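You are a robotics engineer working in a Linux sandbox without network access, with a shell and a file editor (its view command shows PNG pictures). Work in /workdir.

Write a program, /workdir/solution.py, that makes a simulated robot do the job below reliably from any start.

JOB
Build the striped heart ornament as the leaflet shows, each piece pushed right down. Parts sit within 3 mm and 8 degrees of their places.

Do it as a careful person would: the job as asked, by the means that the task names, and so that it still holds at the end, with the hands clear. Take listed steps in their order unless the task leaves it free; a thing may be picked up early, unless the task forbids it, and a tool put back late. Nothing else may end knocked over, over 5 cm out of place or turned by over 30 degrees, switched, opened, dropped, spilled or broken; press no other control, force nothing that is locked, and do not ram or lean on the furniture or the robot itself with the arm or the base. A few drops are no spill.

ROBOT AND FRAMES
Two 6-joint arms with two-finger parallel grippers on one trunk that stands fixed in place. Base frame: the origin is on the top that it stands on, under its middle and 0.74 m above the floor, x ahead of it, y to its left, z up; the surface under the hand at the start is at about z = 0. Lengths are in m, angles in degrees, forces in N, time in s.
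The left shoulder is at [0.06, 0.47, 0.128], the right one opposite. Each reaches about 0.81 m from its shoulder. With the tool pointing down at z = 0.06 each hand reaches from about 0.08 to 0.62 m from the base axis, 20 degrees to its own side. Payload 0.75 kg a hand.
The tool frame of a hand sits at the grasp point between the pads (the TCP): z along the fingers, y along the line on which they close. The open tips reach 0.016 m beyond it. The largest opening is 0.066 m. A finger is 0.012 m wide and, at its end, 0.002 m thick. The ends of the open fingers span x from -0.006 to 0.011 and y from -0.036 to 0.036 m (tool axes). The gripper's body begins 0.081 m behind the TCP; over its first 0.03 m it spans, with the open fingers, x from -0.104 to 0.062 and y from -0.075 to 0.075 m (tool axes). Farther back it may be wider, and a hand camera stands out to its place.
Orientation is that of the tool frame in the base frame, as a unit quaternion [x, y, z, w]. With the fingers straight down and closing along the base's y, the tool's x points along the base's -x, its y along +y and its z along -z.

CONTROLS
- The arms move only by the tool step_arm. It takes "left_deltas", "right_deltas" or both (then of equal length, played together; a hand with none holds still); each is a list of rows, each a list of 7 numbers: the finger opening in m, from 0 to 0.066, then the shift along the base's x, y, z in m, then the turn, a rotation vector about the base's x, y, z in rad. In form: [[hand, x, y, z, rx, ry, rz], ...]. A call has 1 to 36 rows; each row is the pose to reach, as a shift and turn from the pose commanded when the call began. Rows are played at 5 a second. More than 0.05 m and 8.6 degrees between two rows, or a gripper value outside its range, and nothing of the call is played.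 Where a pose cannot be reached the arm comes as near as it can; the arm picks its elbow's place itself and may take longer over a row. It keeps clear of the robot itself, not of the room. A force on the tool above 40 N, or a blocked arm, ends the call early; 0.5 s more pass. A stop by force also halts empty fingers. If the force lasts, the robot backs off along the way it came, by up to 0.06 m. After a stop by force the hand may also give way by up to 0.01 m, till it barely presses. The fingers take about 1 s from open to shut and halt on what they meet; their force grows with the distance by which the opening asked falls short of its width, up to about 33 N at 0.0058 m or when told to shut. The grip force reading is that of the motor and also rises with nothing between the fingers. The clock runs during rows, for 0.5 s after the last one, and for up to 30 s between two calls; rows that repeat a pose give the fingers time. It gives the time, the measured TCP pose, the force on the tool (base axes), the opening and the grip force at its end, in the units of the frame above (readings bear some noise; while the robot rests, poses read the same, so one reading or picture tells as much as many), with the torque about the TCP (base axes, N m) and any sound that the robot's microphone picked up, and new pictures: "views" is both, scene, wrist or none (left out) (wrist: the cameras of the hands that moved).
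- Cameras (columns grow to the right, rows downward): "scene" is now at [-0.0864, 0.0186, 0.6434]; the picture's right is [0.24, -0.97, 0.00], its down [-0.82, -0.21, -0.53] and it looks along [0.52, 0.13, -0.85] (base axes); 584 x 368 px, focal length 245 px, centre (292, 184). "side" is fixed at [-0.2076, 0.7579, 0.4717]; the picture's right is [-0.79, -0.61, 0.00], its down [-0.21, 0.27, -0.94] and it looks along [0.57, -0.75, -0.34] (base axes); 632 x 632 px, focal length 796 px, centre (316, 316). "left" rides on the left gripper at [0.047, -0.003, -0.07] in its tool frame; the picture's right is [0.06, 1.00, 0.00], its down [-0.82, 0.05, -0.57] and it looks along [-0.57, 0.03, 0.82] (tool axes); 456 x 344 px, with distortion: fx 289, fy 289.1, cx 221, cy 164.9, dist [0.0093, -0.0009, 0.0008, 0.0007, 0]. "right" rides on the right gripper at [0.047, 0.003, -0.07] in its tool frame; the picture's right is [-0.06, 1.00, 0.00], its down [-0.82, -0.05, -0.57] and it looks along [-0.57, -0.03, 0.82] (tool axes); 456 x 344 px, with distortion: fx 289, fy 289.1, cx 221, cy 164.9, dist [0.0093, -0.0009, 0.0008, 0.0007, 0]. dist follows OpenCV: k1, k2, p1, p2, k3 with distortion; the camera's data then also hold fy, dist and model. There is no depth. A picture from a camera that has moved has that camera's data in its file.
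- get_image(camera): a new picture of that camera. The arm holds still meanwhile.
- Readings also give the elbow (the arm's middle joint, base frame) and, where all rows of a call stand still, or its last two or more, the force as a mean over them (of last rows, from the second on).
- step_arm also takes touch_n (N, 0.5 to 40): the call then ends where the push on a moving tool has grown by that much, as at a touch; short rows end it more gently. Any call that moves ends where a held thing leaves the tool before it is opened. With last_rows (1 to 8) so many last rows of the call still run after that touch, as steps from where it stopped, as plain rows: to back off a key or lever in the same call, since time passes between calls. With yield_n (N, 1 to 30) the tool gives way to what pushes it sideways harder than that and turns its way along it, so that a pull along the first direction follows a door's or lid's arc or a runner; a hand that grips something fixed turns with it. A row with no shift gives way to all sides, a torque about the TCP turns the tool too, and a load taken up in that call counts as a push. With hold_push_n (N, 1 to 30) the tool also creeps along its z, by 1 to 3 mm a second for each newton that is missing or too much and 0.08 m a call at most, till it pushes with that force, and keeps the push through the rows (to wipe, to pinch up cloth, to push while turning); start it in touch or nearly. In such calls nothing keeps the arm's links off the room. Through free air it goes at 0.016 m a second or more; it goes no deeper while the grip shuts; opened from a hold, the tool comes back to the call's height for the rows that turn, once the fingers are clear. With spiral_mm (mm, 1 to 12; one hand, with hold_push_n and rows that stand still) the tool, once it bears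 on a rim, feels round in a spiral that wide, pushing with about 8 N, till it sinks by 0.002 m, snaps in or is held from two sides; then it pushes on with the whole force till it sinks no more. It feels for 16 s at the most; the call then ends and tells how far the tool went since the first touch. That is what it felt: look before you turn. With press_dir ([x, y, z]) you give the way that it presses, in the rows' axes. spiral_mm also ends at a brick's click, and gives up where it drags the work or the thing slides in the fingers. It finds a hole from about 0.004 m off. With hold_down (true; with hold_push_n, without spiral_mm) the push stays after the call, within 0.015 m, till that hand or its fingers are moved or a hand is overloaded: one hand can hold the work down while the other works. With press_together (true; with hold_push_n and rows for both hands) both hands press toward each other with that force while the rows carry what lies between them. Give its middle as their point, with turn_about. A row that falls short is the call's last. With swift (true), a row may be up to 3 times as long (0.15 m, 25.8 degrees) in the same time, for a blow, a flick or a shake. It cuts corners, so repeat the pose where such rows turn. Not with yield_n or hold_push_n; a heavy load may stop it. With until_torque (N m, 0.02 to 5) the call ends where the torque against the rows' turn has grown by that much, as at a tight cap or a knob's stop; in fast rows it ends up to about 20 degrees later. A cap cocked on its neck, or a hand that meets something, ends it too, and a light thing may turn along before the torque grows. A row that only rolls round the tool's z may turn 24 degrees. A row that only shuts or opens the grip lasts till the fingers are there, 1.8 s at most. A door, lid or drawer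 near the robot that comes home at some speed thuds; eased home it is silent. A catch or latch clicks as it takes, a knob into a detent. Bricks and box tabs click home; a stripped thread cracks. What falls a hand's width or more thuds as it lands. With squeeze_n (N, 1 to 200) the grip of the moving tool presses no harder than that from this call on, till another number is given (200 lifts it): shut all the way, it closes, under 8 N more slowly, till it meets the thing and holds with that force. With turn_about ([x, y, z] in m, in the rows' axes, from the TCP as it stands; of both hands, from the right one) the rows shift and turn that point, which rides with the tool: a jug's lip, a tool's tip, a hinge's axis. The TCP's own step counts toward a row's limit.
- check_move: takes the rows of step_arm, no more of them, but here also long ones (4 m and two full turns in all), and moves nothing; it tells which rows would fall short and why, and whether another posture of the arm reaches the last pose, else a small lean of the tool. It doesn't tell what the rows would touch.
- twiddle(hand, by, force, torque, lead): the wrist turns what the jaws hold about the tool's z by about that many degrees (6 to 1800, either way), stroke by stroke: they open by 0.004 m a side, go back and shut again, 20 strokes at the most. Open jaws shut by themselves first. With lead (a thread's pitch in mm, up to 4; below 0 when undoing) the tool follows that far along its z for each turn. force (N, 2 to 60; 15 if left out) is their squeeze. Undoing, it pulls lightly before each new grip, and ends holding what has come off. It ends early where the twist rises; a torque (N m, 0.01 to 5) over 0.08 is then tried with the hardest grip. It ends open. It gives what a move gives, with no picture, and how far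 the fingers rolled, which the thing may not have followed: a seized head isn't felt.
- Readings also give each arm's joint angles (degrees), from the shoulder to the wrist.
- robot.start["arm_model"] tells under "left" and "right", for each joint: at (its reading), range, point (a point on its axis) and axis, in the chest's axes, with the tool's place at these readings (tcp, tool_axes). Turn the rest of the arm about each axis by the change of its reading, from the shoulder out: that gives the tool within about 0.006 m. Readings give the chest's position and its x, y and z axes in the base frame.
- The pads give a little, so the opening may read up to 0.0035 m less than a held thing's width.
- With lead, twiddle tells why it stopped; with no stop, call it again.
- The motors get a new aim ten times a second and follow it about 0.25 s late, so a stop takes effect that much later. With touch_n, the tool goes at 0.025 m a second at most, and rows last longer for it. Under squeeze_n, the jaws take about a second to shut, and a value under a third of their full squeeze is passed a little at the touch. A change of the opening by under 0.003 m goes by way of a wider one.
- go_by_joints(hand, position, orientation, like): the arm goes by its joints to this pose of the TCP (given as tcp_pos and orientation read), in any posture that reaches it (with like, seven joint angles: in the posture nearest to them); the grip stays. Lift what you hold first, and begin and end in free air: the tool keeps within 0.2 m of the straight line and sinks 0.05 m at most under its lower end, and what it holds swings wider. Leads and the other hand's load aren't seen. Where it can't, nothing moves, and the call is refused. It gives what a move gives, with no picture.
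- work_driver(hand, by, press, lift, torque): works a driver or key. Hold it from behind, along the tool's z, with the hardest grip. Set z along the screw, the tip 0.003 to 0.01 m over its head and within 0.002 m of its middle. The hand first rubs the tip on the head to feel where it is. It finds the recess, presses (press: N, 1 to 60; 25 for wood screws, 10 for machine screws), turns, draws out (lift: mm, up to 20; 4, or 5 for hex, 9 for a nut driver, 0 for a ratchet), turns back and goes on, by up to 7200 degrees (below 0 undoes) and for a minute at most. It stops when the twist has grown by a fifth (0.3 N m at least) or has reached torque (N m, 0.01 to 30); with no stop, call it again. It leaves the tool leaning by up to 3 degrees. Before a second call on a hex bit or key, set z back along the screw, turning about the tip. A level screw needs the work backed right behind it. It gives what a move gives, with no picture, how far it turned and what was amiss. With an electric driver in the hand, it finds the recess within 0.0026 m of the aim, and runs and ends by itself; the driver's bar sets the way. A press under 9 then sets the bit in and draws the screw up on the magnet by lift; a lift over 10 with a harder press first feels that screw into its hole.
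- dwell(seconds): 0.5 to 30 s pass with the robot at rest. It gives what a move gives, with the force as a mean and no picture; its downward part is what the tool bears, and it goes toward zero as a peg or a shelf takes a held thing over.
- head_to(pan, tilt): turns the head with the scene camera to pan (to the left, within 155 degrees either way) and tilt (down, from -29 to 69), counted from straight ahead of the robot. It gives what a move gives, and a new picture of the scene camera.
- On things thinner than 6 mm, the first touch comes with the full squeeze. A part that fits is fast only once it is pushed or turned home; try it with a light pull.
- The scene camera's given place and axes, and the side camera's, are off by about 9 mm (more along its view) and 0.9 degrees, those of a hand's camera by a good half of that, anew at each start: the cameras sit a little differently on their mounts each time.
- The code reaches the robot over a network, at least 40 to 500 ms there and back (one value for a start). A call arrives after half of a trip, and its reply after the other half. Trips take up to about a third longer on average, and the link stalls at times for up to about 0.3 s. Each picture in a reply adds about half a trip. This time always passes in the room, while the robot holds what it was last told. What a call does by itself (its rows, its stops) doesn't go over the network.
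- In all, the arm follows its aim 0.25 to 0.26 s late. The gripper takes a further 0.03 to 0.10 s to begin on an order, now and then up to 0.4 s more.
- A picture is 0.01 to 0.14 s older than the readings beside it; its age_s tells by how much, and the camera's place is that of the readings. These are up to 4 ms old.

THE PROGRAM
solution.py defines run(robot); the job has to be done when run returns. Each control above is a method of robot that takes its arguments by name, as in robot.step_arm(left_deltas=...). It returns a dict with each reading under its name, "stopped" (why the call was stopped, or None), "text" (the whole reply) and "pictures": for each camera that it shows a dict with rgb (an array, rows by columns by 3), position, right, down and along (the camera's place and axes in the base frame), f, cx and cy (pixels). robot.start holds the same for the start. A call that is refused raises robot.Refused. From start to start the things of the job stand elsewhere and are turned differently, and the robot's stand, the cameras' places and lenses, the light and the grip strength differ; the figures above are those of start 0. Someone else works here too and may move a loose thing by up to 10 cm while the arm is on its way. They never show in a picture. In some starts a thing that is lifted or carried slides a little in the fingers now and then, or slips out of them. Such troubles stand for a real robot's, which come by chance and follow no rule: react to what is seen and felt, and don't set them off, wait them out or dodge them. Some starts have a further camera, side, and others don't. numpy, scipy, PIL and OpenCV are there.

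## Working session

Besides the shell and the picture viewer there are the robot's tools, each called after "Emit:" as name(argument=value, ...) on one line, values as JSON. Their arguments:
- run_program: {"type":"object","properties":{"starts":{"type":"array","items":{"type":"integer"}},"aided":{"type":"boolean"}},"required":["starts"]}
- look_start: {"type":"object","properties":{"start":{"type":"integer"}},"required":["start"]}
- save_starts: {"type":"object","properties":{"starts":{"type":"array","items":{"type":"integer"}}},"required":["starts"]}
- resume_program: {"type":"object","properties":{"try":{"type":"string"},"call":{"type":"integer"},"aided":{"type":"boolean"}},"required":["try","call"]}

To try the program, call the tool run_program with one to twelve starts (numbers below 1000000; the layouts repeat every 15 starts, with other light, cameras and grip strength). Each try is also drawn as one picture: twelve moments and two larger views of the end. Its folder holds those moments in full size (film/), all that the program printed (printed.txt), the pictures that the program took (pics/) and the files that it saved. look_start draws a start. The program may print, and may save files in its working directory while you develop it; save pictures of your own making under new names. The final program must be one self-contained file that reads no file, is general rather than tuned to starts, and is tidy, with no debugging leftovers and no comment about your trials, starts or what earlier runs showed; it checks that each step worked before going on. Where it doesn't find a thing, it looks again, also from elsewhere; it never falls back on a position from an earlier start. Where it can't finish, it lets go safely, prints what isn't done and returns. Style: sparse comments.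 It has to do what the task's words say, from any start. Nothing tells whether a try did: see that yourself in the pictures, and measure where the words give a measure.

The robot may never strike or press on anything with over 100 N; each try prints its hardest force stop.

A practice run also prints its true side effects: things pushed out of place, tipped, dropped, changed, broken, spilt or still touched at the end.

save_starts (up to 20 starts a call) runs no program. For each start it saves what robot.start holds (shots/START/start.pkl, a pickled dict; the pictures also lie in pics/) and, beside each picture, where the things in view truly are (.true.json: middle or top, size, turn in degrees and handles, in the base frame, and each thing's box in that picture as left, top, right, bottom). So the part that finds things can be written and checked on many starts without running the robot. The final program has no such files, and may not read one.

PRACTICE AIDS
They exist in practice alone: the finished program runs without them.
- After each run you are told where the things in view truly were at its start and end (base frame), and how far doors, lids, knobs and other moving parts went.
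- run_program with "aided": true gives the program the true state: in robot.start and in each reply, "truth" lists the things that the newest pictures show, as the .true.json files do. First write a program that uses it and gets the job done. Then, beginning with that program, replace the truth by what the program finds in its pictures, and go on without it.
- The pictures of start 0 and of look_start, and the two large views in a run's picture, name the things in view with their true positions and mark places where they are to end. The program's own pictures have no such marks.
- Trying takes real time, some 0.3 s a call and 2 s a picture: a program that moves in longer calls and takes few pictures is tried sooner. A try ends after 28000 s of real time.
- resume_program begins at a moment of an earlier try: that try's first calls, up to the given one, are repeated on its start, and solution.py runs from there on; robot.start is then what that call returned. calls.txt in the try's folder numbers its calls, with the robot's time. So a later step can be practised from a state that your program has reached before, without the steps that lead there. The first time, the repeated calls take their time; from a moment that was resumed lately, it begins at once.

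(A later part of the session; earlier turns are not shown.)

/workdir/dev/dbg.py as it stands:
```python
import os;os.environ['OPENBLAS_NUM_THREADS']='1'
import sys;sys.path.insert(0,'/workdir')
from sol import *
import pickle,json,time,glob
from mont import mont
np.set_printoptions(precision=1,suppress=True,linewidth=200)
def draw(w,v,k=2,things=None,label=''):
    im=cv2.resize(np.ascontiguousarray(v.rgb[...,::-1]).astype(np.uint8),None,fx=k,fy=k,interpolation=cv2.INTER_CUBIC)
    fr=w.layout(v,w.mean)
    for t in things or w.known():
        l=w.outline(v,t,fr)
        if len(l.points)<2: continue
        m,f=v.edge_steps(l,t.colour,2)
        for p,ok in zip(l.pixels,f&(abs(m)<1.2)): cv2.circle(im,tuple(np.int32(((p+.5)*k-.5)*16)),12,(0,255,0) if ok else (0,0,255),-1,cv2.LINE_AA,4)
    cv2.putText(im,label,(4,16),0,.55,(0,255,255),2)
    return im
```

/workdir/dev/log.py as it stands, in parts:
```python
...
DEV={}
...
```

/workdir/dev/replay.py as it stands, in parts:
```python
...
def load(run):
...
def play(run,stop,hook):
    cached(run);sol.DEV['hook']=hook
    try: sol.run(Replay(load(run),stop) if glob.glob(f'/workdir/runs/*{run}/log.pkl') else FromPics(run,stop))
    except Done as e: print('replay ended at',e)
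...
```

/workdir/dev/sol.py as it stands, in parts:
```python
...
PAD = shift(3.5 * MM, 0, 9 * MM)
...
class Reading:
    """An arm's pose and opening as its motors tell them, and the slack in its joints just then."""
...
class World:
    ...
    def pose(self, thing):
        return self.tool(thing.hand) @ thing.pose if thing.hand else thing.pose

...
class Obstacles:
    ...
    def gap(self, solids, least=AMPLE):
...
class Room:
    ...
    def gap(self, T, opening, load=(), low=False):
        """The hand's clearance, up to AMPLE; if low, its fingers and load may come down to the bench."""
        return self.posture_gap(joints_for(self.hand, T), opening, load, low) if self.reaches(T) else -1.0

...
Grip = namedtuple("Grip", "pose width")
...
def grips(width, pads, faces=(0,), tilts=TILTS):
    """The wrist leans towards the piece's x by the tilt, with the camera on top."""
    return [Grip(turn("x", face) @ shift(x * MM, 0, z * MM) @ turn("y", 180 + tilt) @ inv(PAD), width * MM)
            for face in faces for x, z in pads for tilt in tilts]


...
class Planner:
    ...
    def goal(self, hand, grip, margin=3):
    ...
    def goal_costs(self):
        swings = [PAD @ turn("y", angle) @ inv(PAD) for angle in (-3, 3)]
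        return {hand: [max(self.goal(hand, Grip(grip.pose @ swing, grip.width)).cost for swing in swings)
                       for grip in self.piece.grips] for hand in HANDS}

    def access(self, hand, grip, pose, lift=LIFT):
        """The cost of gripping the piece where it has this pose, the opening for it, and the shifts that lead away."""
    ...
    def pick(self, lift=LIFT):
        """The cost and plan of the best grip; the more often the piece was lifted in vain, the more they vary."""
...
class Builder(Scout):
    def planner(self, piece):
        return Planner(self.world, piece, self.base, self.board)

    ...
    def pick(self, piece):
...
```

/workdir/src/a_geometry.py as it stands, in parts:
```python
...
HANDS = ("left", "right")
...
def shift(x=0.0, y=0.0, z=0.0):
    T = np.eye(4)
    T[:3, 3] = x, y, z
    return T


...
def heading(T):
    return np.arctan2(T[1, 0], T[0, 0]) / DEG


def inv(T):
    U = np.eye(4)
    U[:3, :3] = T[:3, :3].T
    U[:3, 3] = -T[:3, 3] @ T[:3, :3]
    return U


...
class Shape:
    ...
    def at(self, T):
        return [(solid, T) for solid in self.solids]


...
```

```bash
cd /workdir; cat src/d_world.py; cat dev/log.py; cat dev/tplan.py; grep -v "mv \|see " runs/017_start69/log.txt | tail -60 | cut -c1-200
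```

```text
# ---------------------------------------------------------------- estimate

ARM_SPREAD = np.r_[np.array([0.7, 0.7, 0.7, 2.5, 2.5, 2.5]) * DEG,      # joint zeros
                   np.array([0.01, 0.15, 0.2, 0.6, 0.6, 0.6]) * DEG,    # sag for each N m
                   np.array([0.01, 0.1, 0.1, 0.2, 0.2, 0.5]) * DEG,     # play
                   spread(8, 8, 5, 0.7, 0.7, 0.7)]                      # foot
SLACK_SPREAD = np.array([0.03, 0.03, 0.03, 0.08, 0.08, 0.15]) * DEG
MOUNT_SPREAD = spread(3, 3, 6, 0.4, 0.4, 0.5)
LOOSE = spread(5, 5, 5, 4, 7, 5)
FLAT = spread(6, 6, 0.1, 0.05, 0.05, 5)
BENCH = np.array([[0.0, -0.52], [0.62, 0.52]])

Sighting = namedtuple("Sighting", "count share worst")
Fit = namedtuple("Fit", "states cov sightings")


def quality(sighting):
    return (sighting.share + sighting.worst) / 2


class Thing:
    """Something with a shape and a pose: in the base frame, or in the frame of the hand that has it."""

    def __init__(self, name, shape, colour=None, tracked=True):
        self.name, self.shape, self.colour, self.tracked = name, shape, colour, tracked
        self.pose = self.hand = self.origin = None
        self.lost = False


class World:
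    """An iterated Kalman filter over the things' poses and the errors of the arms and cameras."""

    def __init__(self, things, start):
        self.things, self.surveyed = things, False
        self.readings = {hand: Reading(hand, read_tool(start, hand), start[hand + "_width"]) for hand in HANDS}
        self.read_mounts = {}
        self.spreads = {"slack": SLACK_SPREAD, ("mount", "scene"): 2 * MOUNT_SPREAD}
        for hand in HANDS:
            self.spreads.update({("arm", hand): ARM_SPREAD, ("mount", hand): MOUNT_SPREAD})
        self.spreads.update({thing: LOOSE for thing in things})
        ends = np.cumsum([len(s) for s in self.spreads.values()])
        self.slots = {key: slice(end - len(s), end) for (key, s), end in zip(self.spreads.items(), ends)}
        self.forget_errors()

    def forget_errors(self):
        self.cov = np.diag(np.concatenate(list(self.spreads.values())) ** 2)
        self.mean = np.zeros(len(self.cov))

    def take(self, reply):
        """Takes in the readings of a reply and returns its views."""
        pictures = {name: p for name, p in reply.get("pictures", {}).items() if ("mount", name) in self.slots}
        for hand in HANDS:
            before = self.readings[hand]
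            tool = read_tool(reply, hand) if hand + "_tcp_pos" in reply else before.tool
            if hand in pictures:
                # a camera's place is read more finely than the tool's
                camera = read_camera(pictures[hand])
                tool = camera @ inv(self.read_mounts.setdefault(hand, inv(tool) @ camera))
            self.readings[hand] = Reading(hand, tool, reply.get(hand + "_width", before.opening), before)
        return [View(name, picture, dict(self.readings)) for name, picture in pictures.items()]

    def mount(self, hand):
        return self.read_mounts[hand] @ nudge(self.mean[self.slots["mount", hand]])

    def loosen(self, key, deviations, about=np.eye(4)):
        A = adjoint(about) * deviations
        self.cov[self.slots[key], self.slots[key]] += A @ A.T

    def put(self, thing, pose, deviations, about=np.eye(4), hand=None):
        thing.pose, thing.hand, thing.lost = pose, hand, False
        self.spreads[thing] = deviations
        self.cov[self.slots[thing], :] = self.cov[:, self.slots[thing]] = 0
        self.loosen(thing, deviations, about)

    def lose(self, thing):
        thing.pose, thing.hand, thing.lost = self.pose(thing), None, True

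    def put_on(self, thing, support, relative, deviations, about=np.eye(4)):
        """Places a thing relative to another, so that it shares that one's error."""
        self.put(thing, support.pose @ relative, deviations, about=about)
        F = np.eye(len(self.mean))
        F[self.slots[thing], self.slots[support]] = adjoint(inv(relative))
        self.cov = F @ self.cov @ F.T

    def true_tool(self, reading, x, slack=0):
        """Where the tool is for the state x, and the twists by which the state moves it."""
        points, axes, torque = reading.screws
        arm, shoulder = self.slots["arm", reading.hand], SHOULDER[reading.hand]
        gains = np.array([np.ones(6), torque, np.tanh(torque / 0.02)])
        errors = (gains * x[arm][:18].reshape(3, 6)).sum(0) + reading.slack + slack * x[self.slots["slack"]]
        T = shoulder @ nudge(x[arm][18:]) @ inv(shoulder)
        for point, axis, error in zip(points, axes, errors):
            T = T @ nudge(np.r_[point, axis * error]) @ shift(*-point)
        screws, J = np.c_[np.cross(points, axes), axes].T, np.zeros((6, len(x)))
        J[:, self.slots["slack"]] = slack * screws
        J[:, arm] = np.hstack([screws * gain for gain in gains] + [adjoint(shoulder)])
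        return T @ reading.tool, J

    def tool(self, hand):
        return self.true_tool(self.readings[hand], self.mean)[0]

    def as_read(self, hand, T):
        """What the motors read when the tool truly has the pose T."""
        read = T
        for _ in range(3):
            read = read @ inv(self.true_tool(Reading(hand, read, 0, self.readings[hand]), self.mean)[0]) @ T
        return read

    def pose(self, thing):
        return self.tool(thing.hand) @ thing.pose if thing.hand else thing.pose

    def known(self):
        return [thing for thing in self.things if thing.pose is not None]

    def tracked(self):
        return [thing for thing in self.known() if thing.tracked and not thing.lost]

    def layout(self, view, x):
        """Poses and their derivatives for the hands, the camera and the things."""
        frames = {hand: self.true_tool(view.readings[hand], x, hand == view.camera) for hand in HANDS}
        frames[None] = np.eye(4), np.zeros((6, len(x)))

        def riding(hand, pose, key):
            T, J = frames[hand][0] @ pose @ nudge(x[self.slots[key]]), frames[hand][1].copy()
            J[:, self.slots[key]] = adjoint(T)
            return T, J

        hand = view.camera if view.camera in HANDS else None
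        frames["camera"] = riding(hand, self.read_mounts[hand] if hand else view.read, ("mount", view.camera))
        frames.update({thing: riding(thing.hand, thing.pose, thing) for thing in self.known()})
        return frames

    def camera(self, view):
        return self.layout(view, self.mean)["camera"][0]

    def mask(self, view, things=()):
        """Marks where the arms and some things are in a picture."""
        frames = self.layout(view, self.mean)
        solids = [part for thing in things for part in thing.shape.at(frames[thing][0])]
        for hand, reading in view.readings.items():
            parts = hand_solids(frames[hand][0], reading.opening)
            solids += parts[:2] if hand == view.camera else parts + limb_solids(hand, reading.q)
        view.cover([(solid, inv(frames["camera"][0]) @ T) for solid, T in solids], 2)

    def outline(self, view, thing, frames):
        eye, screens, backdrops = inv(frames["camera"][0]), [], []
        for other in self.known():
            if other is not thing and other.shape is not BOARD:
                alike = other.colour == thing.colour and thing.colour in PAINTS
                (backdrops if alike else screens).extend(other.shape.at(eye @ frames[other][0]))
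        return view.outline(thing.shape, eye @ frames[thing][0], screens, backdrops)

    def measure(self, view, line, colour, A, reach):
        """Seeks an outline's edges as far off as its doubt asks for, but within reach."""
        p = line.points
        pull = np.c_[line.normals, -(line.normals * p[:, :2]).sum(1) / p[:, 2]] * view.focal[0] / p[:, 2:]
        rows = np.c_[pull, np.cross(p, pull)]
        doubt = np.sqrt(((rows @ (A @ self.cov @ A.T)) * rows).sum(1))
        span = np.minimum(reach, 2.5 + 3 * np.maximum(doubt, np.median(doubt)))
        moves, found = (view.colour_steps if colour and span.max() > 6 else view.edge_steps)(line, colour, span[:, None])
        shared = np.bincount(line.stretch, found)[line.stretch]
        bias = 0.06 + (0.08 * MM * view.focal[0] / p[:, 2]) ** 2 + (line.sliver / 2) ** 2
        return rows, moves, found / (0.15 + shared * bias) / np.maximum(1, span / 3) ** 2, span

    def solve(self, views, subjects, reach=60.0, trust=1.0, guess=None):
        """Fits the state, with a slack for each view; subjects gives (outline, colour, derivative)."""
        size, count = len(self.mean), len(views)
        places = {view: np.r_[size + 6 * k:size + 6 * k + 6, 6:size] for k, view in enumerate(views)}
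        torques = np.array([view.readings.get(view.camera, view.readings["left"]).screws[2] for view in views])
        slack = (SLACK_SPREAD * (1 + 1.5 * (np.abs(torques) < 0.03))).ravel()
        mean = np.r_[self.mean, np.zeros(6 * count)]
        prior = np.diag(np.r_[np.zeros(size), slack ** -2])
        prior[:size, :size] = np.linalg.inv(self.cov)
        x, finishing = mean if guess is None else np.r_[guess, np.zeros(6 * count)], 2
        while finishing:
            terms = []
            for view, place in places.items():
                frames = self.layout(view, x[place])
                camera, camera_J = frames["camera"]
                for line, colour, J in subjects(view, frames):
                    if len(line.points) >= 4:
                        A = adjoint(inv(camera)) @ (J - camera_J)
                        used = A.any(0)
                        terms.append((place[used], A[:, used], *self.measure(view, line, colour, A, reach)))
            step = np.zeros(len(x))
            for sharpness in (1, 3, 4):
                information, gradient = prior.copy(), prior @ (mean - x)
                for used, A, rows, moves, weights, span in terms:
                    weights = trust * weights / (1 + ((moves - rows @ (A @ step[used])) * sharpness / span) ** 2)
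                    information[np.ix_(used, used)] += A.T @ (rows.T @ (rows * weights[:, None])) @ A
                    gradient[used] += A.T @ (rows.T @ (weights * moves))
                step = np.linalg.solve(information, gradient)
            x = x + step
            reach = max(2, 0.7 * max([term[-1].max() for term in terms], default=0))
            finishing -= reach == 2
        cov = np.linalg.inv(information)[:size, :size]
        return {view: x[place] for view, place in places.items()}, (cov + cov.T) / 2

    def fit(self, views, things, **options):
        """The best state for some views, and how much of each thing's outline bears it out."""
        def subjects(view, frames):
            return [(self.outline(view, thing, frames), thing.colour, frames[thing][1]) for thing in things]

        for view in views:
            self.mask(view)
        states, cov = self.solve(views, subjects, **options)
        return Fit(states, cov, self.sightings(states, things))

    def sightings(self, states, things):
        sums = {thing: np.zeros(3) for thing in things}
        for view, x in states.items():
            frames = self.layout(view, x)
            for thing in things:
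                line = self.outline(view, thing, frames)
                if len(line.points) >= 4:
                    sums[thing] += len(line.points) * np.r_[1, view.confirms(line, thing.colour)]
        return {thing: Sighting(total[0], *total[1:] / max(1, total[0])) for thing, total in sums.items()}

    def accept(self, states, cov, _=None):
        for view, x in states.items():
            if view.camera in HANDS:
                view.readings[view.camera].slack += x[self.slots["slack"]]
        for thing in self.known():
            thing.pose = thing.pose @ nudge(x[self.slots[thing]])
        self.mean, self.cov = x.copy(), cov
        for key in self.things + ["slack"]:
            self.mean[self.slots[key]] = 0

    def see_fingers(self, view):
        def fingers(view, frames):
            tool, J = frames[view.camera]
            T, half = inv(frames["camera"][0]) @ tool, view.readings[view.camera].opening / 2
            return [(view.outline(shape, T @ shift(y=side * half)), "black", J) for side, shape in FINGERS.items()]

        view.cover([], 0)
        self.accept(*self.solve([view], fingers))

    def see(self, views, things=None, **options):
        """Updates the estimate from the things that some views bear out."""
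        first = fit = self.fit(views, things or self.tracked(), **options)
        agreeing = [thing for thing, sighting in fit.sightings.items() if sighting.share > 0.55 or not sighting.count]
        if len(agreeing) < len(fit.sightings):
            fit = self.fit(views, agreeing, **options)
        self.accept(*fit)
        return first.sightings | fit.sightings

    def choose(self, views, thing, poses, deviations, about=np.eye(4), favour=0):
        """Fits a thing from each of some poses and keeps the best fit, which with a favour may be the present one."""
        def trial(reach, bonus=0):
            fit = self.fit(views, [thing], reach=reach)
            sighting = fit.sightings[thing]
            merit = quality(sighting) * sighting.count / (sighting.count + 8 * len(views))
            return merit + bonus, thing.pose @ nudge(fit.states[views[0]][self.slots[thing]]), self.cov.copy()

        trials = [trial(5, favour)] if favour else []
        for pose, reach in itertools.product(poses, (5, 30)):
            self.put(thing, pose, deviations, about, thing.hand)
            trials.append(trial(reach))
        _, thing.pose, self.cov = max(trials, key=lambda result: result[0])
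        return self.see(views, [thing], reach=3)[thing]

    def recalibrate(self, finger_views, views):
        """Fits everything afresh to all views at once."""
        guess = self.mean
        self.forget_errors()
        for view in finger_views + views:
            for reading in view.readings.values():
                reading.slack[:] = 0
        for view in finger_views:
            self.see_fingers(view)
        fit = self.fit(views, self.tracked(), guess=guess, reach=12)
        good = [thing for thing, sighting in fit.sightings.items() if sighting.share > 0.7]
        self.accept(*(self.fit(views, good, guess=guess, reach=12) if 2 < len(good) < len(fit.sightings) else fit))
        return fit.sightings

    def slides(self, views, thing):
        """The likeliest poses of a held thing that may have slid or swung between the pads."""
        tools = {view: inv(self.camera(view)) @ self.tool(thing.hand) for view in views}
        shifts = box(np.arange(-24, 25), [0], np.arange(-24, 25)) * 0.7 * MM
        found = []
        for swing in np.arange(-24, 25, 3):
            pose = PAD @ turn("y", swing) @ inv(PAD) @ thing.pose
            agreeing, seen = sum(view.agreement(view.outline(thing.shape, T @ pose), thing.colour, shifts @ T[:3, :3].T)
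                                 for view, T in tools.items())
            scores = agreeing / (seen + 0.1) - 3 * norm(shifts, axis=1) - 0.002 * abs(swing)
            found.append((scores.max(), shift(*shifts[scores.argmax()]) @ pose))
        return [pose for _, pose in sorted(found, key=lambda pair: -pair[0])[:3]]

    def ground(self, points):
        """The height of the bench, the board or the base under some points."""
        heights = np.zeros(len(points))
        for thing in self.known():
            if thing.shape in (BOARD, BASE):
                solid = thing.shape.solids[0]
                local = apply(inv(thing.pose), points) * [1, 1, 0] + solid.centre
                over = (local @ solid.planes[:, :3].T + solid.planes[:, 3]).max(1) < 0
                heights = np.maximum(heights, over * apply(thing.pose, solid.corners)[:, 2].max())
        return heights

    def search(self, views, thing, stances, area=BENCH, grounded=False, step=2 * MM):
        """Slides a thing over the bench in each stance; gives the best (score, pose), well apart."""
        for view in views:
            self.mask(view, [other for other in self.known() if other is not thing and not other.lost
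                             and other.shape not in (BOARD, BASE) and thing.tracked])
        eyes = {view: inv(self.camera(view)) for view in views}
        lift = np.array([0, 0, np.mean([T[2, 3] for T in stances])])
        cells = box(np.arange(-10, 11), np.arange(-10, 11), [0]) * step
        hints = {view: view.hints(thing.colour) if thing.tracked else np.ones_like(view.light) for view in views}

        def scores(lines, shifts, points):
            agreeing, seen = sum(view.agreement(Outline(*[column[::1 + len(column) // points] for column in line]),
                                                thing.colour, shifts @ eyes[view][:3, :3].T) for view, line in lines)
            return agreeing / (seen + 0.3 * len(views) ** 0.5)

        found = []
        for tile in box(*[np.arange(low + 10 * step, high + 10 * step, 21 * step) for low, high in area.T], [0]):
            likely, votes, cells[:, 2] = {}, 0, grounded * self.ground(tile + cells)
            for view, eye in eyes.items():
                pixels = view.project(apply(eye, tile + cells + lift))
                likely[view] = view.shows(pixels) & (sample(hints[view], pixels[None])[0] > 0.5)
                votes += 3 * likely[view] - view.shows(pixels)
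            shifts = cells[votes > 0]
            for stance in stances if len(shifts) else ():
                lines = [(view, view.outline(thing.shape, eye @ shift(*tile) @ stance, clip=False))
                         for view, eye in eyes.items() if likely[view].any()]
                short = shifts[np.argsort(-scores(lines, shifts, 30))[:12]]
                final = scores(lines, short, 200)
                found.append((final.max(), shift(*tile + short[final.argmax()]) @ stance))
        best = []
        for score, pose in sorted(found, key=lambda pair: -pair[0]):
            if len(best) < 5 and all(distance(pose, other) > 0.03 for _, other in best):
                best.append((score, pose))
        return best


def surroundings(points, margin):
    return np.clip([points[:, :2].min(0) - margin, points[:, :2].max(0) + margin], *BENCH)


def stances(shape, rests, floors, step, around=None):
    """The different ways in which a shape can lie over the origin."""
    poses = []
    for rest in rests:
        period = next(a for a in (30, 90, 180, 360)
                      if any(angle_between(turn("z", a) @ rest, rest @ twin) < 1 for twin in shape.twins))
        angles = np.arange(0, period, step) if period > 30 else [0]
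        if around is not None:
            angles = around + step * np.arange(-3, 4)
        poses += [shift(z=floor - shape.foot(rest)) @ turn("z", a) @ rest for a in angles for floor in floors]
    return poses
import os, pickle, time, traceback, functools
np.set_printoptions(precision=1,suppress=True,linewidth=250)
class Rec:
    def __init__(s,robot): s.robot=robot;s.start=robot.start;s.Refused=robot.Refused;s.n=0;s.f=open('log.pkl','wb') if 'replay' not in type(robot).__dict__ and type(robot).__name__!='Fake' else None;s.note('start',{},robot.start)
    def note(s,n,kw,r):
        s.last=r
        if s.f: pickle.dump((n,kw,{**r,'pictures':{c:{k:v for k,v in p.items() if k!='rgb'} for c,p in r.get('pictures',{}).items()}}),s.f);s.f.flush()
        for t in r.get('truth') or []:
            if 'oval' in t['name']: s.base=t
        x=[l[:150] for l in r.get('text','').split('\n') if l and not l.startswith(('left_','right_','chest','head','clock')) and 'joints allow' not in l and n=='step_arm']
        if x: LOG('   !',x)
    def __getattr__(s,n):
        def f(**kw):
            if time.time()-DEV['t']>4500 or DEV.get('sb',0)>7: raise RuntimeError('dev limit')
            r=getattr(s.robot,n)(**kw);s.n=s.robot.n if 'replay' in type(s.robot).__dict__ else s.n+1;s.note(n,kw,r);return r
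        return f
DEV={}
def LOG(*a): print(DEV['r'].n if 'r' in DEV else 0,*a,file=DEV['f'],flush=True)
def short(t): return {'first red lobe':'r1','second red lobe':'r2'}.get(t.name,t.name[:2])
def truth_of(t):
    b=DEV['b'];r=DEV['r'];B=b.base.pose
    if t.pose is None or B is None: return ''
    G=shift(0,0,.025)@turn('z',90*np.sign(B[1,0]))@inv(B);T=G@b.world.pose(t);p=T[:3,3]
    o=f"{short(t)}{p*1e3} lean{T[:2,2]/DEG} yaw{heading(T)%180-90:.1f}"
    k={'spool':'wooden'}.get(t.name,t.colour+' heart' if t.colour else t.name)
    c=[x for x in r.last.get('truth') or [] if k in x['name']]
    if c and 'base' in r.__dict__:
        o0=np.r_[r.base['centre'][:2],0];x=min(c,key=lambda x:norm(x['centre']-o0-p));q=x['centre']-o0-[0,0,.006*(t.colour=='pink')]
        o+=f" T{np.round(q*1e3).astype(int)} t{x['tilt']} y{x['yaw']%180-90:.0f}"
    return o
def brief(x):
    if isinstance(x,Thing): return short(x)
    if isinstance(x,(str,bool,np.bool_,Sighting)) or x is None: return str(x) if not isinstance(x,Sighting) else f'{x.count:.0f}:{100*x.share:.0f}/{100*x.worst:.0f}'
    if isinstance(x,(float,int)): return f'{x:.3f}'
    if isinstance(x,Grip): return f"{np.degrees(np.arcsin(-x.pose[0,2])):.0f}/{(x.pose@PAD)[:3,3]*1e3}"
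    return ''
def trace(cls,name,after=False):
    g=getattr(cls,name)
    @functools.wraps(g)
    def f(s,*a,**k):
        if not after: LOG('==',name,*filter(None,map(brief,a)),f't={time.time()-DEV["t"]:.0f}')
        r=g(s,*a,**k)
        if after or isinstance(r,(bool,np.bool_)): LOG('  ',name,*filter(None,map(brief,a)),'->',brief(r),*[truth_of(t) for t in a if isinstance(t,Piece)])
        return r
    setattr(cls,name,f)
for n in ('find','find_base','tour','review'): trace(Scout,n)
for n in ('grasp','insert','enter','slide_home','set_down','hand_over','let_go','push_down','release','withdraw','inspect','recover'):
    if hasattr(Builder,n): trace(Builder,n)
trace(Arms,'back_out');trace(Scout,'identify',True);trace(World,'choose',True);trace(Builder,'press',True)
def _wrap():
    see,recal,send,init=World.see,World.recalibrate,Arms.send,Scout.__init__
    def see2(s,views,things=None,**k):
        r=see(s,views,things,**k)
        if not k:
            cur=[t for t in s.known() if t.hand] or [p for p in DEV['b'].pieces if p.seat is not None][-1:]+[p for p in DEV['b'].pieces if p.seat is None][:1]
            LOG('  see',''.join(v.camera[0] for v in views),' '.join(short(t)+brief(x) for t,x in r.items() if x.count>10 and (t in cur or x.share<.7)),'|',*[truth_of(t) for t in cur])
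        if 'hook' in DEV: DEV['hook'](s,views,r,k)
        return r
    def recal2(s,*a):
        r=recal(s,*a);LOG('recal',' '.join(short(t)+brief(x) for t,x in r.items()));return r
    def send2(s,hand,*a,**k):
        try: return send(s,hand,*a,**k)
        finally:
            t=s.held(hand)
            if t: LOG('    mv',truth_of(t),'F',np.array(DEV['r'].last[hand+'_force']).round(),'w',DEV['r'].last[hand+'_width'])
    def init2(s,robot): DEV['b']=s;init(s,robot)
    World.see,World.recalibrate,Arms.send,Scout.__init__=see2,recal2,send2,init2
    Setback.__init__=lambda s,m:(LOG('SETBACK',m),DEV.update(sb=DEV.get('sb',0)+1),Exception.__init__(s,m))[1]
_wrap();_run=run
def run(robot):
    DEV.update(f=open('log.txt','w'),t=time.time());DEV['r']=Rec(robot)
    try: _run(DEV['r'])
    except Exception: LOG('CRASH',traceback.format_exc());print('CRASH')
    LOG('END',f't={time.time()-DEV["t"]:.0f} cpu={time.process_time():.0f}',*['\n   '+truth_of(p) for p in DEV['b'].pieces])
from dbg import *
def true_world(s):
    st=pickle.load(open(f'../shots/{s}/start.pkl','rb'));tr={}
    for c in ('scene','side','left','right'):
        if os.path.exists(f'/workdir/shots/{s}/pics/000_{c}.true.json'):
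            for t in json.load(open(f'/workdir/shots/{s}/pics/000_{c}.true.json'))['things']: tr[(t['name'],tuple(t['centre']))]=t
    tr=[t for t in tr.values() if 'corners' not in t]
    class R: start=st
    b=Builder(R);w=b.world;w.surveyed=True
    for t in [b.base]+b.pieces:
        k={'spool':'wooden'}.get(t.name,t.colour if 'slat' in t.name else t.name.split()[-1]);x=[x for x in tr if k in x['name']][0];tr.remove(x)
        R=turn('z',x['yaw'])@turn('x',90*(x['tilt']>45))
        if 0<x['tilt']<45: R=R@turn('y',-x['tilt']*np.sign(R[0,0])) if s else R@turn('x',x['tilt']*np.sign(R[0,1]))
        w.put(t,shift(*x['centre'][:2],x['foot_top_z'][0]-t.shape.foot(R))@R,LOOSE)
    y=b.base.pose[1,3];w.put(b.board,shift(.35,y)@turn('z',90),FLAT);w.put(b.leaflet,shift(.4995,y),FLAT);w.put(b.holder,shift(.255,y+.145,.019),FLAT)
    for h in HANDS: w.readings[h]=Reading(h,PARKED[h],WIDE)
    return b
def desc(g):
    p=(g.pose@PAD)[:3,3]*1e3;return f"{np.degrees(np.arcsin(-g.pose[0,2])):.0f}/{p[0]:.0f}"
def plan(b,p,routes=True):
    w=b.world;o=p.name[:2]+':';k=None;G=Goal(np.inf,None,None)
    for it in range(5):
        pl=b.planner(p)
        if k is None:
            c,k=pl.pick();p.lifts+=1
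            if k is None: o+='NOPICK';break
            h,g=k.hand,k.grip;T=p.pose@k.twin@g.pose;o+=f"{h[0]}{desc(g)}g{1e3*pl.rooms[h].gap(T,k.opening,low=True):.0f}";T=shift(*k.way[1])@T
            if routes and Room(w,h).route(PARKED[h],T,k.opening) is None: o+='NOROUTE0'
        G=pl.goal(h,g)
        if G.cost<16*p.lifts:
            if routes and pl.rooms[h].route(T,shift(z=p.stroke+.03)@b.base.pose@G.seat@G.twin@g.pose,g.width,p.shape.at(inv(g.pose))) is None: o+='NOROUTE'
            o+=f'c{G.cost:.0f}';break
        sp=pl.spot(h,g,p.shape.rests[:1] if p is not b.dowel else [])
        if sp: p.pose=sp[0];k=None;o+='>spot>';continue
        c,m=pl.meeting(h,g)
        if not m:
            sp=pl.spot(h,g,p.shape.rests[p is b.dowel:])
            if sp: p.pose=sp[0];k=None;o+='>SPOT2>';continue
            o+='NOMEET';break
        h,g=OTHER[h],m.grip;T=m.place@m.twin@g.pose;o+=f'>meet{c:.0f}>{desc(g)}'
    return o,G.seat if G.seat is not None else pl.seats[0]
if __name__=='__main__':
  for s in sys.argv[1:]:
    b=true_world(int(s));out=[];t0=time.time();P=b.pieces
    if int(s)>=15: P[-1].pose,P[-2].pose=P[-2].pose,P[-1].pose
    for i,p in enumerate(P):
        for q in P[i+1:]:
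            if b.hemmed_in(q):
                pl=b.planner(q);c,k=pl.pick();q.pose=pl.spot(k.hand,k.grip,q.shape.rests[:1])[0];q.lifts+=1;out.append(f'[EARLY {q.name[:2]} {c:.0f}]')
        o,seat=plan(b,p);p.seat=seat;p.pose=b.base.pose@seat;out.append(o)
    print(s,*out,round(time.time()-t0),flush=True)
137 == let_go sp 0.052 t=695
139 == review sp t=701
141 == grasp sp left 25/[-4.  0. 12.] 0.052 t=707
149 == set_down sp 0.052 t=743
157    press sp 0.014 0.003 -> True sp[141.6  19.6  26.5] lean[0.  0.2] yaw0.0 T[142  20  26] t0 y68
157 == let_go sp 0.052 t=779
159 == review sp t=785
161 == grasp sp left 25/[-4.  0. 12.] 0.052 t=791
169 == set_down sp 0.052 t=826
180    press sp 0.014 0.003 -> True sp[142.3  20.   26.9] lean[-0.9  0.5] yaw-29.9 T[142  20  26] t1 y70
180 == let_go sp 0.052 t=865
182 == review sp t=870
184 == grasp sp left 25/[-4.  0. 12.] 0.052 t=876
192 == set_down sp 0.052 t=914
199    press sp 0.014 0.003 -> True sp[138.7  20.2  26.9] lean[0.3 0.2] yaw-1.1 T[139  21  26] t0 y68
199 == let_go sp 0.052 t=946
201 == review sp t=952
203 == grasp sp left 25/[-4.  0. 12.] 0.052 t=958
211 == set_down sp 0.052 t=994
220    press sp 0.014 0.003 -> True sp[140.1  21.3  26.9] lean[-0.1 -0. ] yaw-0.4 T[140  22  26] t0 y68
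220 == let_go sp 0.052 t=1028
222 == review sp t=1033
224 == grasp sp left 25/[-4.  0. 12.] 0.052 t=1040
234 == set_down sp 0.052 t=1076
243    press sp 0.014 0.003 -> True sp[101.6  61.5  25.6] lean[-0.4 -0. ] yaw89.2 T[101  61  26] t0 y36
243 == let_go sp 0.052 t=1106
245 == review sp t=1110
247 == grasp sp left 25/[-4.  0. 12.] 0.052 t=1116
255 == set_down sp 0.052 t=1145
263    press sp 0.014 0.003 -> True sp[141.3  19.4  26.7] lean[ 0.1 -0. ] yaw-0.3 T[141  20  26] t0 y29
263 == let_go sp 0.052 t=1177
265 == review sp t=1183
267 == grasp sp left 25/[-4.  0. 12.] 0.052 t=1189
275 == set_down sp 0.052 t=1219
286    press sp 0.014 0.003 -> True sp[139.5 -22.2  25.9] lean[-0.4  0.4] yaw-0.5 T[140 -22  26] t0 y62
286 == let_go sp 0.052 t=1256
288 == review sp t=1262
290 == grasp sp right 25/[-4.  0. 12.] 0.052 t=1268
301 == set_down sp 0.052 t=1304
310    press sp 0.014 0.003 -> True sp[139.6 -18.1  26. ] lean[-0.1 -0. ] yaw-60.0 T[139 -18  26] t1 y49
310 == let_go sp 0.052 t=1336
312 == review sp t=1341
315 == grasp sp right 48/[-4.  0. 12.] 0.052 t=1348
323 == withdraw sp t=1370
325 == set_down sp 0.052 t=1372
329    choose sp -> 193:72/68 sp[  98.3 -179.    60.3] lean[ 49.6 -28.7] yaw-66.0 T[  98 -179   60] t89 y-31
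331    choose sp -> 191:69/64 sp[  99.8 -179.5   32.1] lean[ 49.5 -28.9] yaw-51.0 T[  99 -178   32] t90 y-30
338    choose sp -> 193:73/57 sp[ 101.6 -179.    24.4] lean[ 49.4 -28.9] yaw33.7 T[ 101 -178   25] t90 y-30
338    press sp 0.013 0.003 -> True sp[ 101.6 -179.    24.4] lean[ 49.4 -28.9] yaw33.7 T[ 101 -178   25] t90 y-30
338 == let_go sp 0.052 t=1413
341 END t=1424 cpu=243 
   do[ 0.  -0.2 99.5] lean[ 0.1 -0.2] yaw0.3 T[  0   0 100] t0 y-90 
   sp[  98.7 -182.8   24.3] lean[ 49.6 -28.7] yaw-87.8 T[  98 -182   24] t90 y-30 
   pu[ 133.8 -106.5   20.2] lean[0.1 0. ] yaw75.9 T[ 133 -106   21] t0 y76 
   bl[ 34.2 289.1  20.6] lean[ 0. -0.] yaw-7.6 T[ 34 288  21] t0 y-8 
   wh[ 172.5 -289.7   20.1] lean[ 0. -0.] yaw-81.6 T[ 172 -289   21] t0 y-82 
   te[138.5 137.7  20.1] lean[-0.2 -0.2] yaw19.8 T[138 137  21] t0 y20 
   pi[  40.  -201.5   20.3] lean[0.1 0. ] yaw12.9 T[  40 -201   21] t0 y13 
   r1[-67.4 277.9  29.1] lean[ 0. -0.] yaw73.3 T[-67 277  29] t0 y73 
   r2[ -73.2 -249.8   28.9] lean[ 0. -0.] yaw7.0 T[ -73 -249   29] t0 y7
```

```bash
cd /workdir/dev; cat replay.py dbg.py build.py rp.sh; ls
```

```text
"""python3 replay.py RUN [n1 n2 ...]: replays a run's replies through the present code; draws the fits after those calls -> v/m.png; log in dev/log.txt"""
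from dbg import *
import sol
exec(open('/workdir/dev/log.py').read(),sol.__dict__)
def load(run):
    f=open(glob.glob(f'/workdir/runs/*{run}/log.pkl')[0],'rb');L=[]
    try:
        while True: L.append(pickle.load(f))
    except (EOFError,pickle.UnpicklingError): pass
    files={c:sorted(glob.glob(f'/workdir/runs/*{run}/pics/*_{c}.png'),key=lambda f:int(os.path.basename(f).split('_')[0])) for c in ('left','right','scene','side')}
    for _,_,r in L:
        for c in r['pictures']: r['pictures'][c]=Lazy(r['pictures'][c],file=files[c].pop(0))
    return L
class Lazy(dict):
    def __missing__(s,k):
        assert k=='rgb';return cv2.imread(s['file'])[...,::-1]
def pic(f): return Lazy(json.load(open(f[:-3]+'json')),file=f)
class FromPics:
    replay=True
    class Refused(Exception): pass
    def __init__(s,run,stop):
        s.start=pickle.load(open(f"/workdir/shots/{run.split('start')[1]}/start.pkl",'rb'));s.n=0;s.stop=stop
        s.files=sorted(glob.glob(f'/workdir/runs/*{run}/pics/*.png'));s.files=[f for f in s.files if '/000_' not in f]
    def next(s,c):
        f=s.files.pop(0)
        if c not in f: raise Done(s.n)
        return {'pictures':{c:pic(f)},'stopped':None,'left_force':[0],'right_force':[0]}
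    def tick(s):
        s.n+=1
        if s.n>s.stop: raise Done(s.n)
    def head_to(s,**k): s.tick();return s.next('scene')
    def get_image(s,camera): s.tick();return s.next(camera)
    def step_arm(s,views,**k):
        from scipy.spatial.transform import Rotation as Ro
        s.tick();(key,rows),=k.items();h=key.split('_')[0];row=rows[-1];T=sol.DEV['b'].world.readings[h].tool
        r=s.next(h) if views!='none' else {'stopped':None,h+'_force':[0]}
        cur=[p for p in sol.DEV['b'].pieces if p.seat is None][:1]
        r[h+'_tcp_pos']=T[:3,3]+row[1:4];r[h+'_orientation']=(Ro.from_rotvec(row[4:])*Ro.from_matrix(T[:3,:3])).as_quat();r[h+'_width']=row[0] or {'dowel':.011,'spool':.0288}.get(cur[0].name,.0213)
        return r
class Done(BaseException): pass
class Replay:
    """lenient: keeps in step by the grips"""
    replay=True
    class Refused(Exception): pass
    def __init__(s,L,stop): s.L=L;s.start=L[0][2];s.n=0;s.stop=stop;s.prev=None;s.stall=0
    def key(s,m,kw):
        for k in kw:
            if 'deltas' in k: return k,kw[k][0][0]==0
        return m,
    def go(s,n):
        if n>=len(s.L) or n>s.stop: raise Done(n)
        s.n=n;s.stall=0;return s.L[n][2]
    def stay(s,r):
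        s.stall+=1
        if s.stall>25: raise Done('stalled',s.n)
        return r
    def last_pic(s,c):
        n=s.n
        while c not in s.L[n][2]['pictures']:
            if s.L[n][0]!='get_image': return None
            n-=1
        return {'pictures':{c:s.L[n][2]['pictures'][c]},'truth':s.L[n][2].get('truth')}
    def get_image(s,camera):
        n=s.n+1
        while n<len(s.L) and s.L[n][0]=='get_image':
            if camera in s.L[n][2]['pictures']: return s.go(n)
            n+=1
        return s.stay(s.last_pic(camera) or {'pictures':{}})
    def head_to(s,**kw): return s.go(s.n+1)
    def step_arm(s,**kw):
        key=s.key('step_arm',kw);prev,s.prev=s.prev,key;want=kw['views']!='none'
        steps=[n for n in range(s.n+1,len(s.L)) if s.L[n][0]=='step_arm']
        if not steps: raise Done(s.n)
        for n in steps[:1 if key==prev and not want else 3 if key==prev else 25]:
            if s.key(*s.L[n][:2])==key and (s.L[n][2]['pictures'] or not want): return s.go(n)
        n=s.n
        while s.L[n][0]!='step_arm': n-=1
        if want and not s.L[n][2]['pictures']: raise Done('no picture',s.n)
        return s.stay(s.L[n][2])
def cached(run):
    path=f'/tmp/search_{run}.pkl';C=pickle.load(open(path,'rb')) if os.path.exists(path) and not os.environ.get('FRESH') else {};g=World.search
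    def f(s,views,thing,st,area=BENCH,gr=False):
        key=(sol.DEV['r'].n,thing.name,len(st),st[0].round(2).tobytes(),(area*50).round().tobytes())
        if key not in C: C[key]=g(s,views,thing,st,area,gr);pickle.dump(C,open(path,'wb'))
        return C[key]
    World.search=f
def play(run,stop,hook):
    cached(run);sol.DEV['hook']=hook
    try: sol.run(Replay(load(run),stop) if glob.glob(f'/workdir/runs/*{run}/log.pkl') else FromPics(run,stop))
    except Done as e: print('replay ended at',e)
if __name__=='__main__':
    N=list(map(int,sys.argv[2:]));ims=[];k=float(os.environ.get('K',1.3))
    def hook(w,views,r,opt):
        n=sol.DEV['r'].n
        if n in N and (not opt or os.environ.get('ALL')):
            for v in views[:2]:
                if v.camera!='scene': ims.append(draw(w,v,k,label=str(n)))
                else: ims.append(draw(w,v,2*k)[int(2*k*60):int(2*k*232),int(2*k*170):int(2*k*398)])
    play(sys.argv[1],max(N,default=1e9),hook)
    if ims: mont(ims,'/workdir/v/m.png',int(4.1/k))
import os;os.environ['OPENBLAS_NUM_THREADS']='1'
import sys;sys.path.insert(0,'/workdir')
from sol import *
import pickle,json,time,glob
from mont import mont
np.set_printoptions(precision=1,suppress=True,linewidth=200)
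def draw(w,v,k=2,things=None,label=''):
    im=cv2.resize(np.ascontiguousarray(v.rgb[...,::-1]).astype(np.uint8),None,fx=k,fy=k,interpolation=cv2.INTER_CUBIC)
    fr=w.layout(v,w.mean)
    for t in things or w.known():
        l=w.outline(v,t,fr)
        if len(l.points)<2: continue
        m,f=v.edge_steps(l,t.colour,2)
        for p,ok in zip(l.pixels,f&(abs(m)<1.2)): cv2.circle(im,tuple(np.int32(((p+.5)*k-.5)*16)),12,(0,255,0) if ok else (0,0,255),-1,cv2.LINE_AA,4)
    cv2.putText(im,label,(4,16),0,.55,(0,255,255),2)
    return im
import glob,sys
src='\n\n'.join(open(f).read() for f in sorted(glob.glob('/workdir/src/*.py')))
open('/workdir/dev/sol.py','w').write(src)
if len(sys.argv)>1:
    open('/workdir/solution.py','w').write(src+''.join('\n\n'+open(f'/workdir/dev/{n}.py').read() for n in sys.argv[1:] if n!='final'))
# rp.sh RUN...: replays, two at a time, logs in /tmp/rp/RUN/log.txt
printf '%s\n' "$@" | xargs -P2 -I{} sh -c 'mkdir -p /tmp/rp/{}; cd /tmp/rp/{}; python3 /workdir/dev/replay.py {} > out.txt 2>&1'
for r in "$@"; do python3 /workdir/dev/errs.py /workdir/runs/$r/log.txt /tmp/rp/$r/log.txt; tail -1 /tmp/rp/$r/out.txt; done
build.py
dbg.py
e.py
ed.py
errs.py
fric.py
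layouts.py
log.py
log.txt
mon.sh
moved.py
raw.py
raw2.py
replay.py
rp.sh
slid.py
smoke.py
sol.py
survey0.py
t1.py
t2.py
t3.py
t4.py
t5.py
tbias.py
tcal.py
tdet.py
tplan.py
```

```bash
cd /workdir/dev; python3 build.py; cat > state.py <<'E'
from replay import *
def state(run,n):
    play(run,n,lambda *a:None);return sol.DEV['b']
def desc(g):
    p=(g.pose@PAD)[:3,3]*1e3;return f"{np.degrees(np.arcsin(-g.pose[0,2])):.0f}/{p[0]:.0f}"
E
cat > e.py <<'E'
from state import *
b=state('017_start69',99);p=b.pieces[1];pl=b.planner(p)
for h in HANDS:
  print(h,[(desc(g),round(c,1),round(pl.goal(h,g).cost,1)) for g,c in zip(p.grips,pl.goal_costs[h])], pl.rooms[h].zeros)
  for g in p.grips:
    print(h,desc(g),[round(pl.access(h,g,p.pose@t)[0],1) for t in pl.upright])
print(pl.pick())
print(b.leaflet.pose,b.base.pose)
E
time python3 e.py
```

```text
replay ended at 100
left [('-0/-4', inf, inf), ('25/-4', inf, inf), ('48/-4', np.float64(17.2), np.float64(4.2)), ('52/-4', np.float64(3.3), np.float64(1.9)), ('56/-4', np.float64(2.0), np.float64(1.9)), ('60/-4', np.float64(3.7), np.float64(2.0)), ('70/-4', inf, inf), ('90/-4', inf, inf)] [-0.2  0.1 -0.5  1.8 -2.1 -1.9]
left -0/-4 [inf, inf, inf, inf, inf, inf, inf, inf, inf, inf, inf, inf]
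left 25/-4 [0.0, np.float64(1.4), np.float64(4.6), inf, np.float64(0.3), inf, inf, inf, inf, inf, inf, 0.0]
left 48/-4 [inf, inf, inf, inf, inf, inf, inf, inf, inf, inf, inf, inf]
left 52/-4 [inf, inf, inf, inf, inf, inf, inf, inf, inf, inf, inf, inf]
left 56/-4 [inf, inf, inf, inf, inf, inf, inf, inf, inf, inf, inf, inf]
left 60/-4 [inf, inf, inf, inf, inf, inf, inf, inf, inf, inf, inf, inf]
left 70/-4 [inf, inf, inf, inf, inf, inf, inf, inf, inf, inf, inf, inf]
left 90/-4 [inf, inf, inf, inf, inf, inf, inf, inf, inf, inf, inf, inf]
right [('-0/-4', inf, inf), ('25/-4', inf, inf), ('48/-4', np.float64(27.7), np.float64(4.7)), ('52/-4', np.float64(3.6), np.float64(1.9)), ('56/-4', np.float64(2.0), np.float64(1.9)), ('60/-4', np.float64(3.8), np.float64(2.0)), ('70/-4', inf, inf), ('90/-4', inf, inf)] [-0.2  0.5 -0.   1.3  0.7  3.9]
right -0/-4 [inf, inf, inf, inf, inf, inf, inf, inf, inf, inf, inf, inf]
right 25/-4 [inf, inf, inf, inf, inf, inf, inf, inf, inf, inf, inf, inf]
right 48/-4 [inf, inf, inf, inf, inf, inf, inf, inf, inf, inf, inf, inf]
right 52/-4 [inf, inf, inf, inf, inf, inf, inf, inf, inf, inf, inf, inf]
right 56/-4 [inf, inf, inf, inf, inf, inf, inf, inf, inf, inf, inf, inf]
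right 60/-4 [inf, inf, inf, inf, inf, inf, inf, inf, inf, inf, inf, inf]
right 70/-4 [inf, inf, inf, inf, inf, inf, inf, inf, inf, inf, inf, inf]
right 90/-4 [inf, inf, inf, inf, inf, inf, inf, inf, inf, inf, inf, inf]
(np.float64(9.551473356227595), Pick(hand='left', twin=array([[1., 0., 0., 0.],
       [0., 1., 0., 0.],
       [0., 0., 1., 0.],
       [0., 0., 0., 1.]]), grip=Grip(pose=array([[-0.9,  0. , -0.4,  0. ],
       [ 0. ,  1. ,  0. ,  0. ],
       [ 0.4,  0. , -0.9,  0. ],
       [ 0. ,  0. ,  0. ,  1. ]]), width=0.032), opening=0.052000000000000005, way=(array([0., 0., 0.]), array([0. , 0. , 0.1]))))
[[ 1.   0.   0.   0.5]
 [-0.   1.   0.   0. ]
 [ 0.   0.   1.   0. ]
 [ 0.   0.   0.   1. ]] [[-0.  -1.  -0.   0.3]
 [ 1.  -0.   0.   0. ]
 [-0.  -0.   1.   0. ]
 [ 0.   0.   0.   1. ]]
real	1m28.690s
user	1m28.052s
sys	0m0.413s
```

```bash
cd /workdir/dev; cat >> state.py <<'E'
def save(b,name):
    w=b.world
    pickle.dump(dict(mean=w.mean,cov=w.cov,mounts=w.read_mounts,things=[(t.pose,t.hand,getattr(t,'seat',None),getattr(t,'width',None)) for t in w.things],rd={h:(r.tool,r.opening) for h,r in w.readings.items()},start=b.robot.start),open(f'/tmp/state_{name}.pkl','wb'))
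def restore(name):
    d=pickle.load(open(f'/tmp/state_{name}.pkl','rb'))
    class R: start=d['start']
    sol.DEV.update(f=sys.stdout,t=time.time())
    b=sol.Builder(R);w=b.world;w.surveyed=True;w.mean,w.cov,w.read_mounts=d['mean'],d['cov'],d['mounts']
    for t,(p,h,s,wd) in zip(w.things,d['things']): t.pose,t.hand,t.seat,t.width=p,h,s,wd
    for h,(T,o) in d['rd'].items(): w.readings[h]=Reading(h,T,o)
    return b
def get(run,n):
    if not os.path.exists(f'/tmp/state_{run}_{n}.pkl'): save(state(run,n),f'{run}_{n}')
    return restore(f'{run}_{n}')
E
cat > e.py <<'E'
from state import *
b=get('017_start69',86);p=b.pieces[1];pl=b.planner(p)
g=Grip(inv(p.pose),p.width);print(desc(g))
for t in b.world.things: print(t.name,b.world.pose(t)[:3,3]*1e3,heading(b.world.pose(t)))
for y in np.linspace(-.1,.1,6):
  for what in ('put','left','right'):
    row=[]
    for x in np.linspace(-.3,.3,16):
        T=b.board.pose@shift(x,y,.026)
        if what=='put': c=min(pl.access('left',g,shift(z=.003)@T@t)[0] for t in pl.upright)
        else: c=min(pl.access(what,p.grips[k],T@t)[0] for t in pl.upright for k in (4,))
        row.append(f'{c:5.1f}' if pl.rooms['left'].things.gap(p.shape.at(T))>.015 else '    X')
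    print(f'{T[0,3]:.2f} {T[1,3]:.2f} {what:5}',*row)
E
time python3 e.py
```

```text
replay ended at 87
25/-5
base [314.8  47.2  25. ] 90.24553852486375
board [354.5  47.9   0. ] 89.89953138848624
leaflet [505.   42.    1.2] -0.10046861151376163
dowel holder [259.7 192.8  19. ] 0.6820135740527564
dowel [314.7  46.9  99.5] 90.96588317435561
spool [461.4  50.9 134.2] 91.93265375167577
purple slat [449.1 -59.   20.5] 166.11017756029833
blue slat [348.1 336.4  20.6] 82.61233567400947
white slat [ 488.3 -242.1   20.5] 8.60432446297123
teal slat [453.  185.1  20.4] 109.95678620878026
pink slat [ 355.6 -154.4   20.4] 103.1039990170427
first red lobe [246.5 324.8  29. ] 163.49122882485415
second red lobe [ 242.4 -202.9   29. ] 97.16741262610743
0.46 0.35 put       X     X   inf   inf     X     X   0.2   0.0   0.0     X     X     X     X     X   0.0   0.0
0.46 0.35 left      X     X   inf   inf     X     X   inf   inf   inf     X     X     X     X     X   inf   inf
0.46 0.35 right     X     X   inf   inf     X     X   inf   inf   inf     X     X     X     X     X   inf   inf
0.42 0.35 put       X     X   inf   inf     X     X     X   2.3   1.3   0.0   0.2     X     X     X   0.0   0.0
0.42 0.35 left      X     X   inf   inf     X     X     X   inf   inf   inf   inf     X     X     X   inf   inf
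0.42 0.35 right     X     X   inf   inf     X     X     X   inf   inf   inf   inf     X     X     X   inf   inf
0.38 0.35 put       X     X     X     X     X     X     X     X     X     X   0.0   0.0   0.0     X     X     X
0.38 0.35 left      X     X     X     X     X     X     X     X     X     X   inf   inf   inf     X     X     X
0.38 0.35 right     X     X     X     X     X     X     X     X     X     X   inf   inf   inf     X     X     X
0.34 0.35 put     inf     X     X     X     X     X     X     X     X     X     X   0.0   0.0     X     X     X
0.34 0.35 left    inf     X     X     X     X     X     X     X     X     X     X   inf   inf     X     X     X
0.34 0.35 right   inf     X     X     X     X     X     X     X     X     X     X   inf   inf     X     X     X
0.30 0.35 put     inf   inf   inf   inf   5.7     X     X     X     X     X     X     X     X   0.8     X     X
0.30 0.35 left    inf   inf   inf   inf   inf     X     X     X     X     X     X     X     X   inf     X     X
0.30 0.35 right   inf   inf   inf   inf   inf     X     X     X     X     X     X     X     X   inf     X     X
0.26 0.35 put       X     X     X     X   0.0   0.7     X     X     X     X     X     X     X   0.0     X     X
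0.26 0.35 left      X     X     X     X   inf   inf     X     X     X     X     X     X     X   inf     X     X
0.26 0.35 right     X     X     X     X   inf   inf     X     X     X     X     X     X     X   inf     X     X
real	0m44.930s
user	0m44.699s
sys	0m0.192s
```

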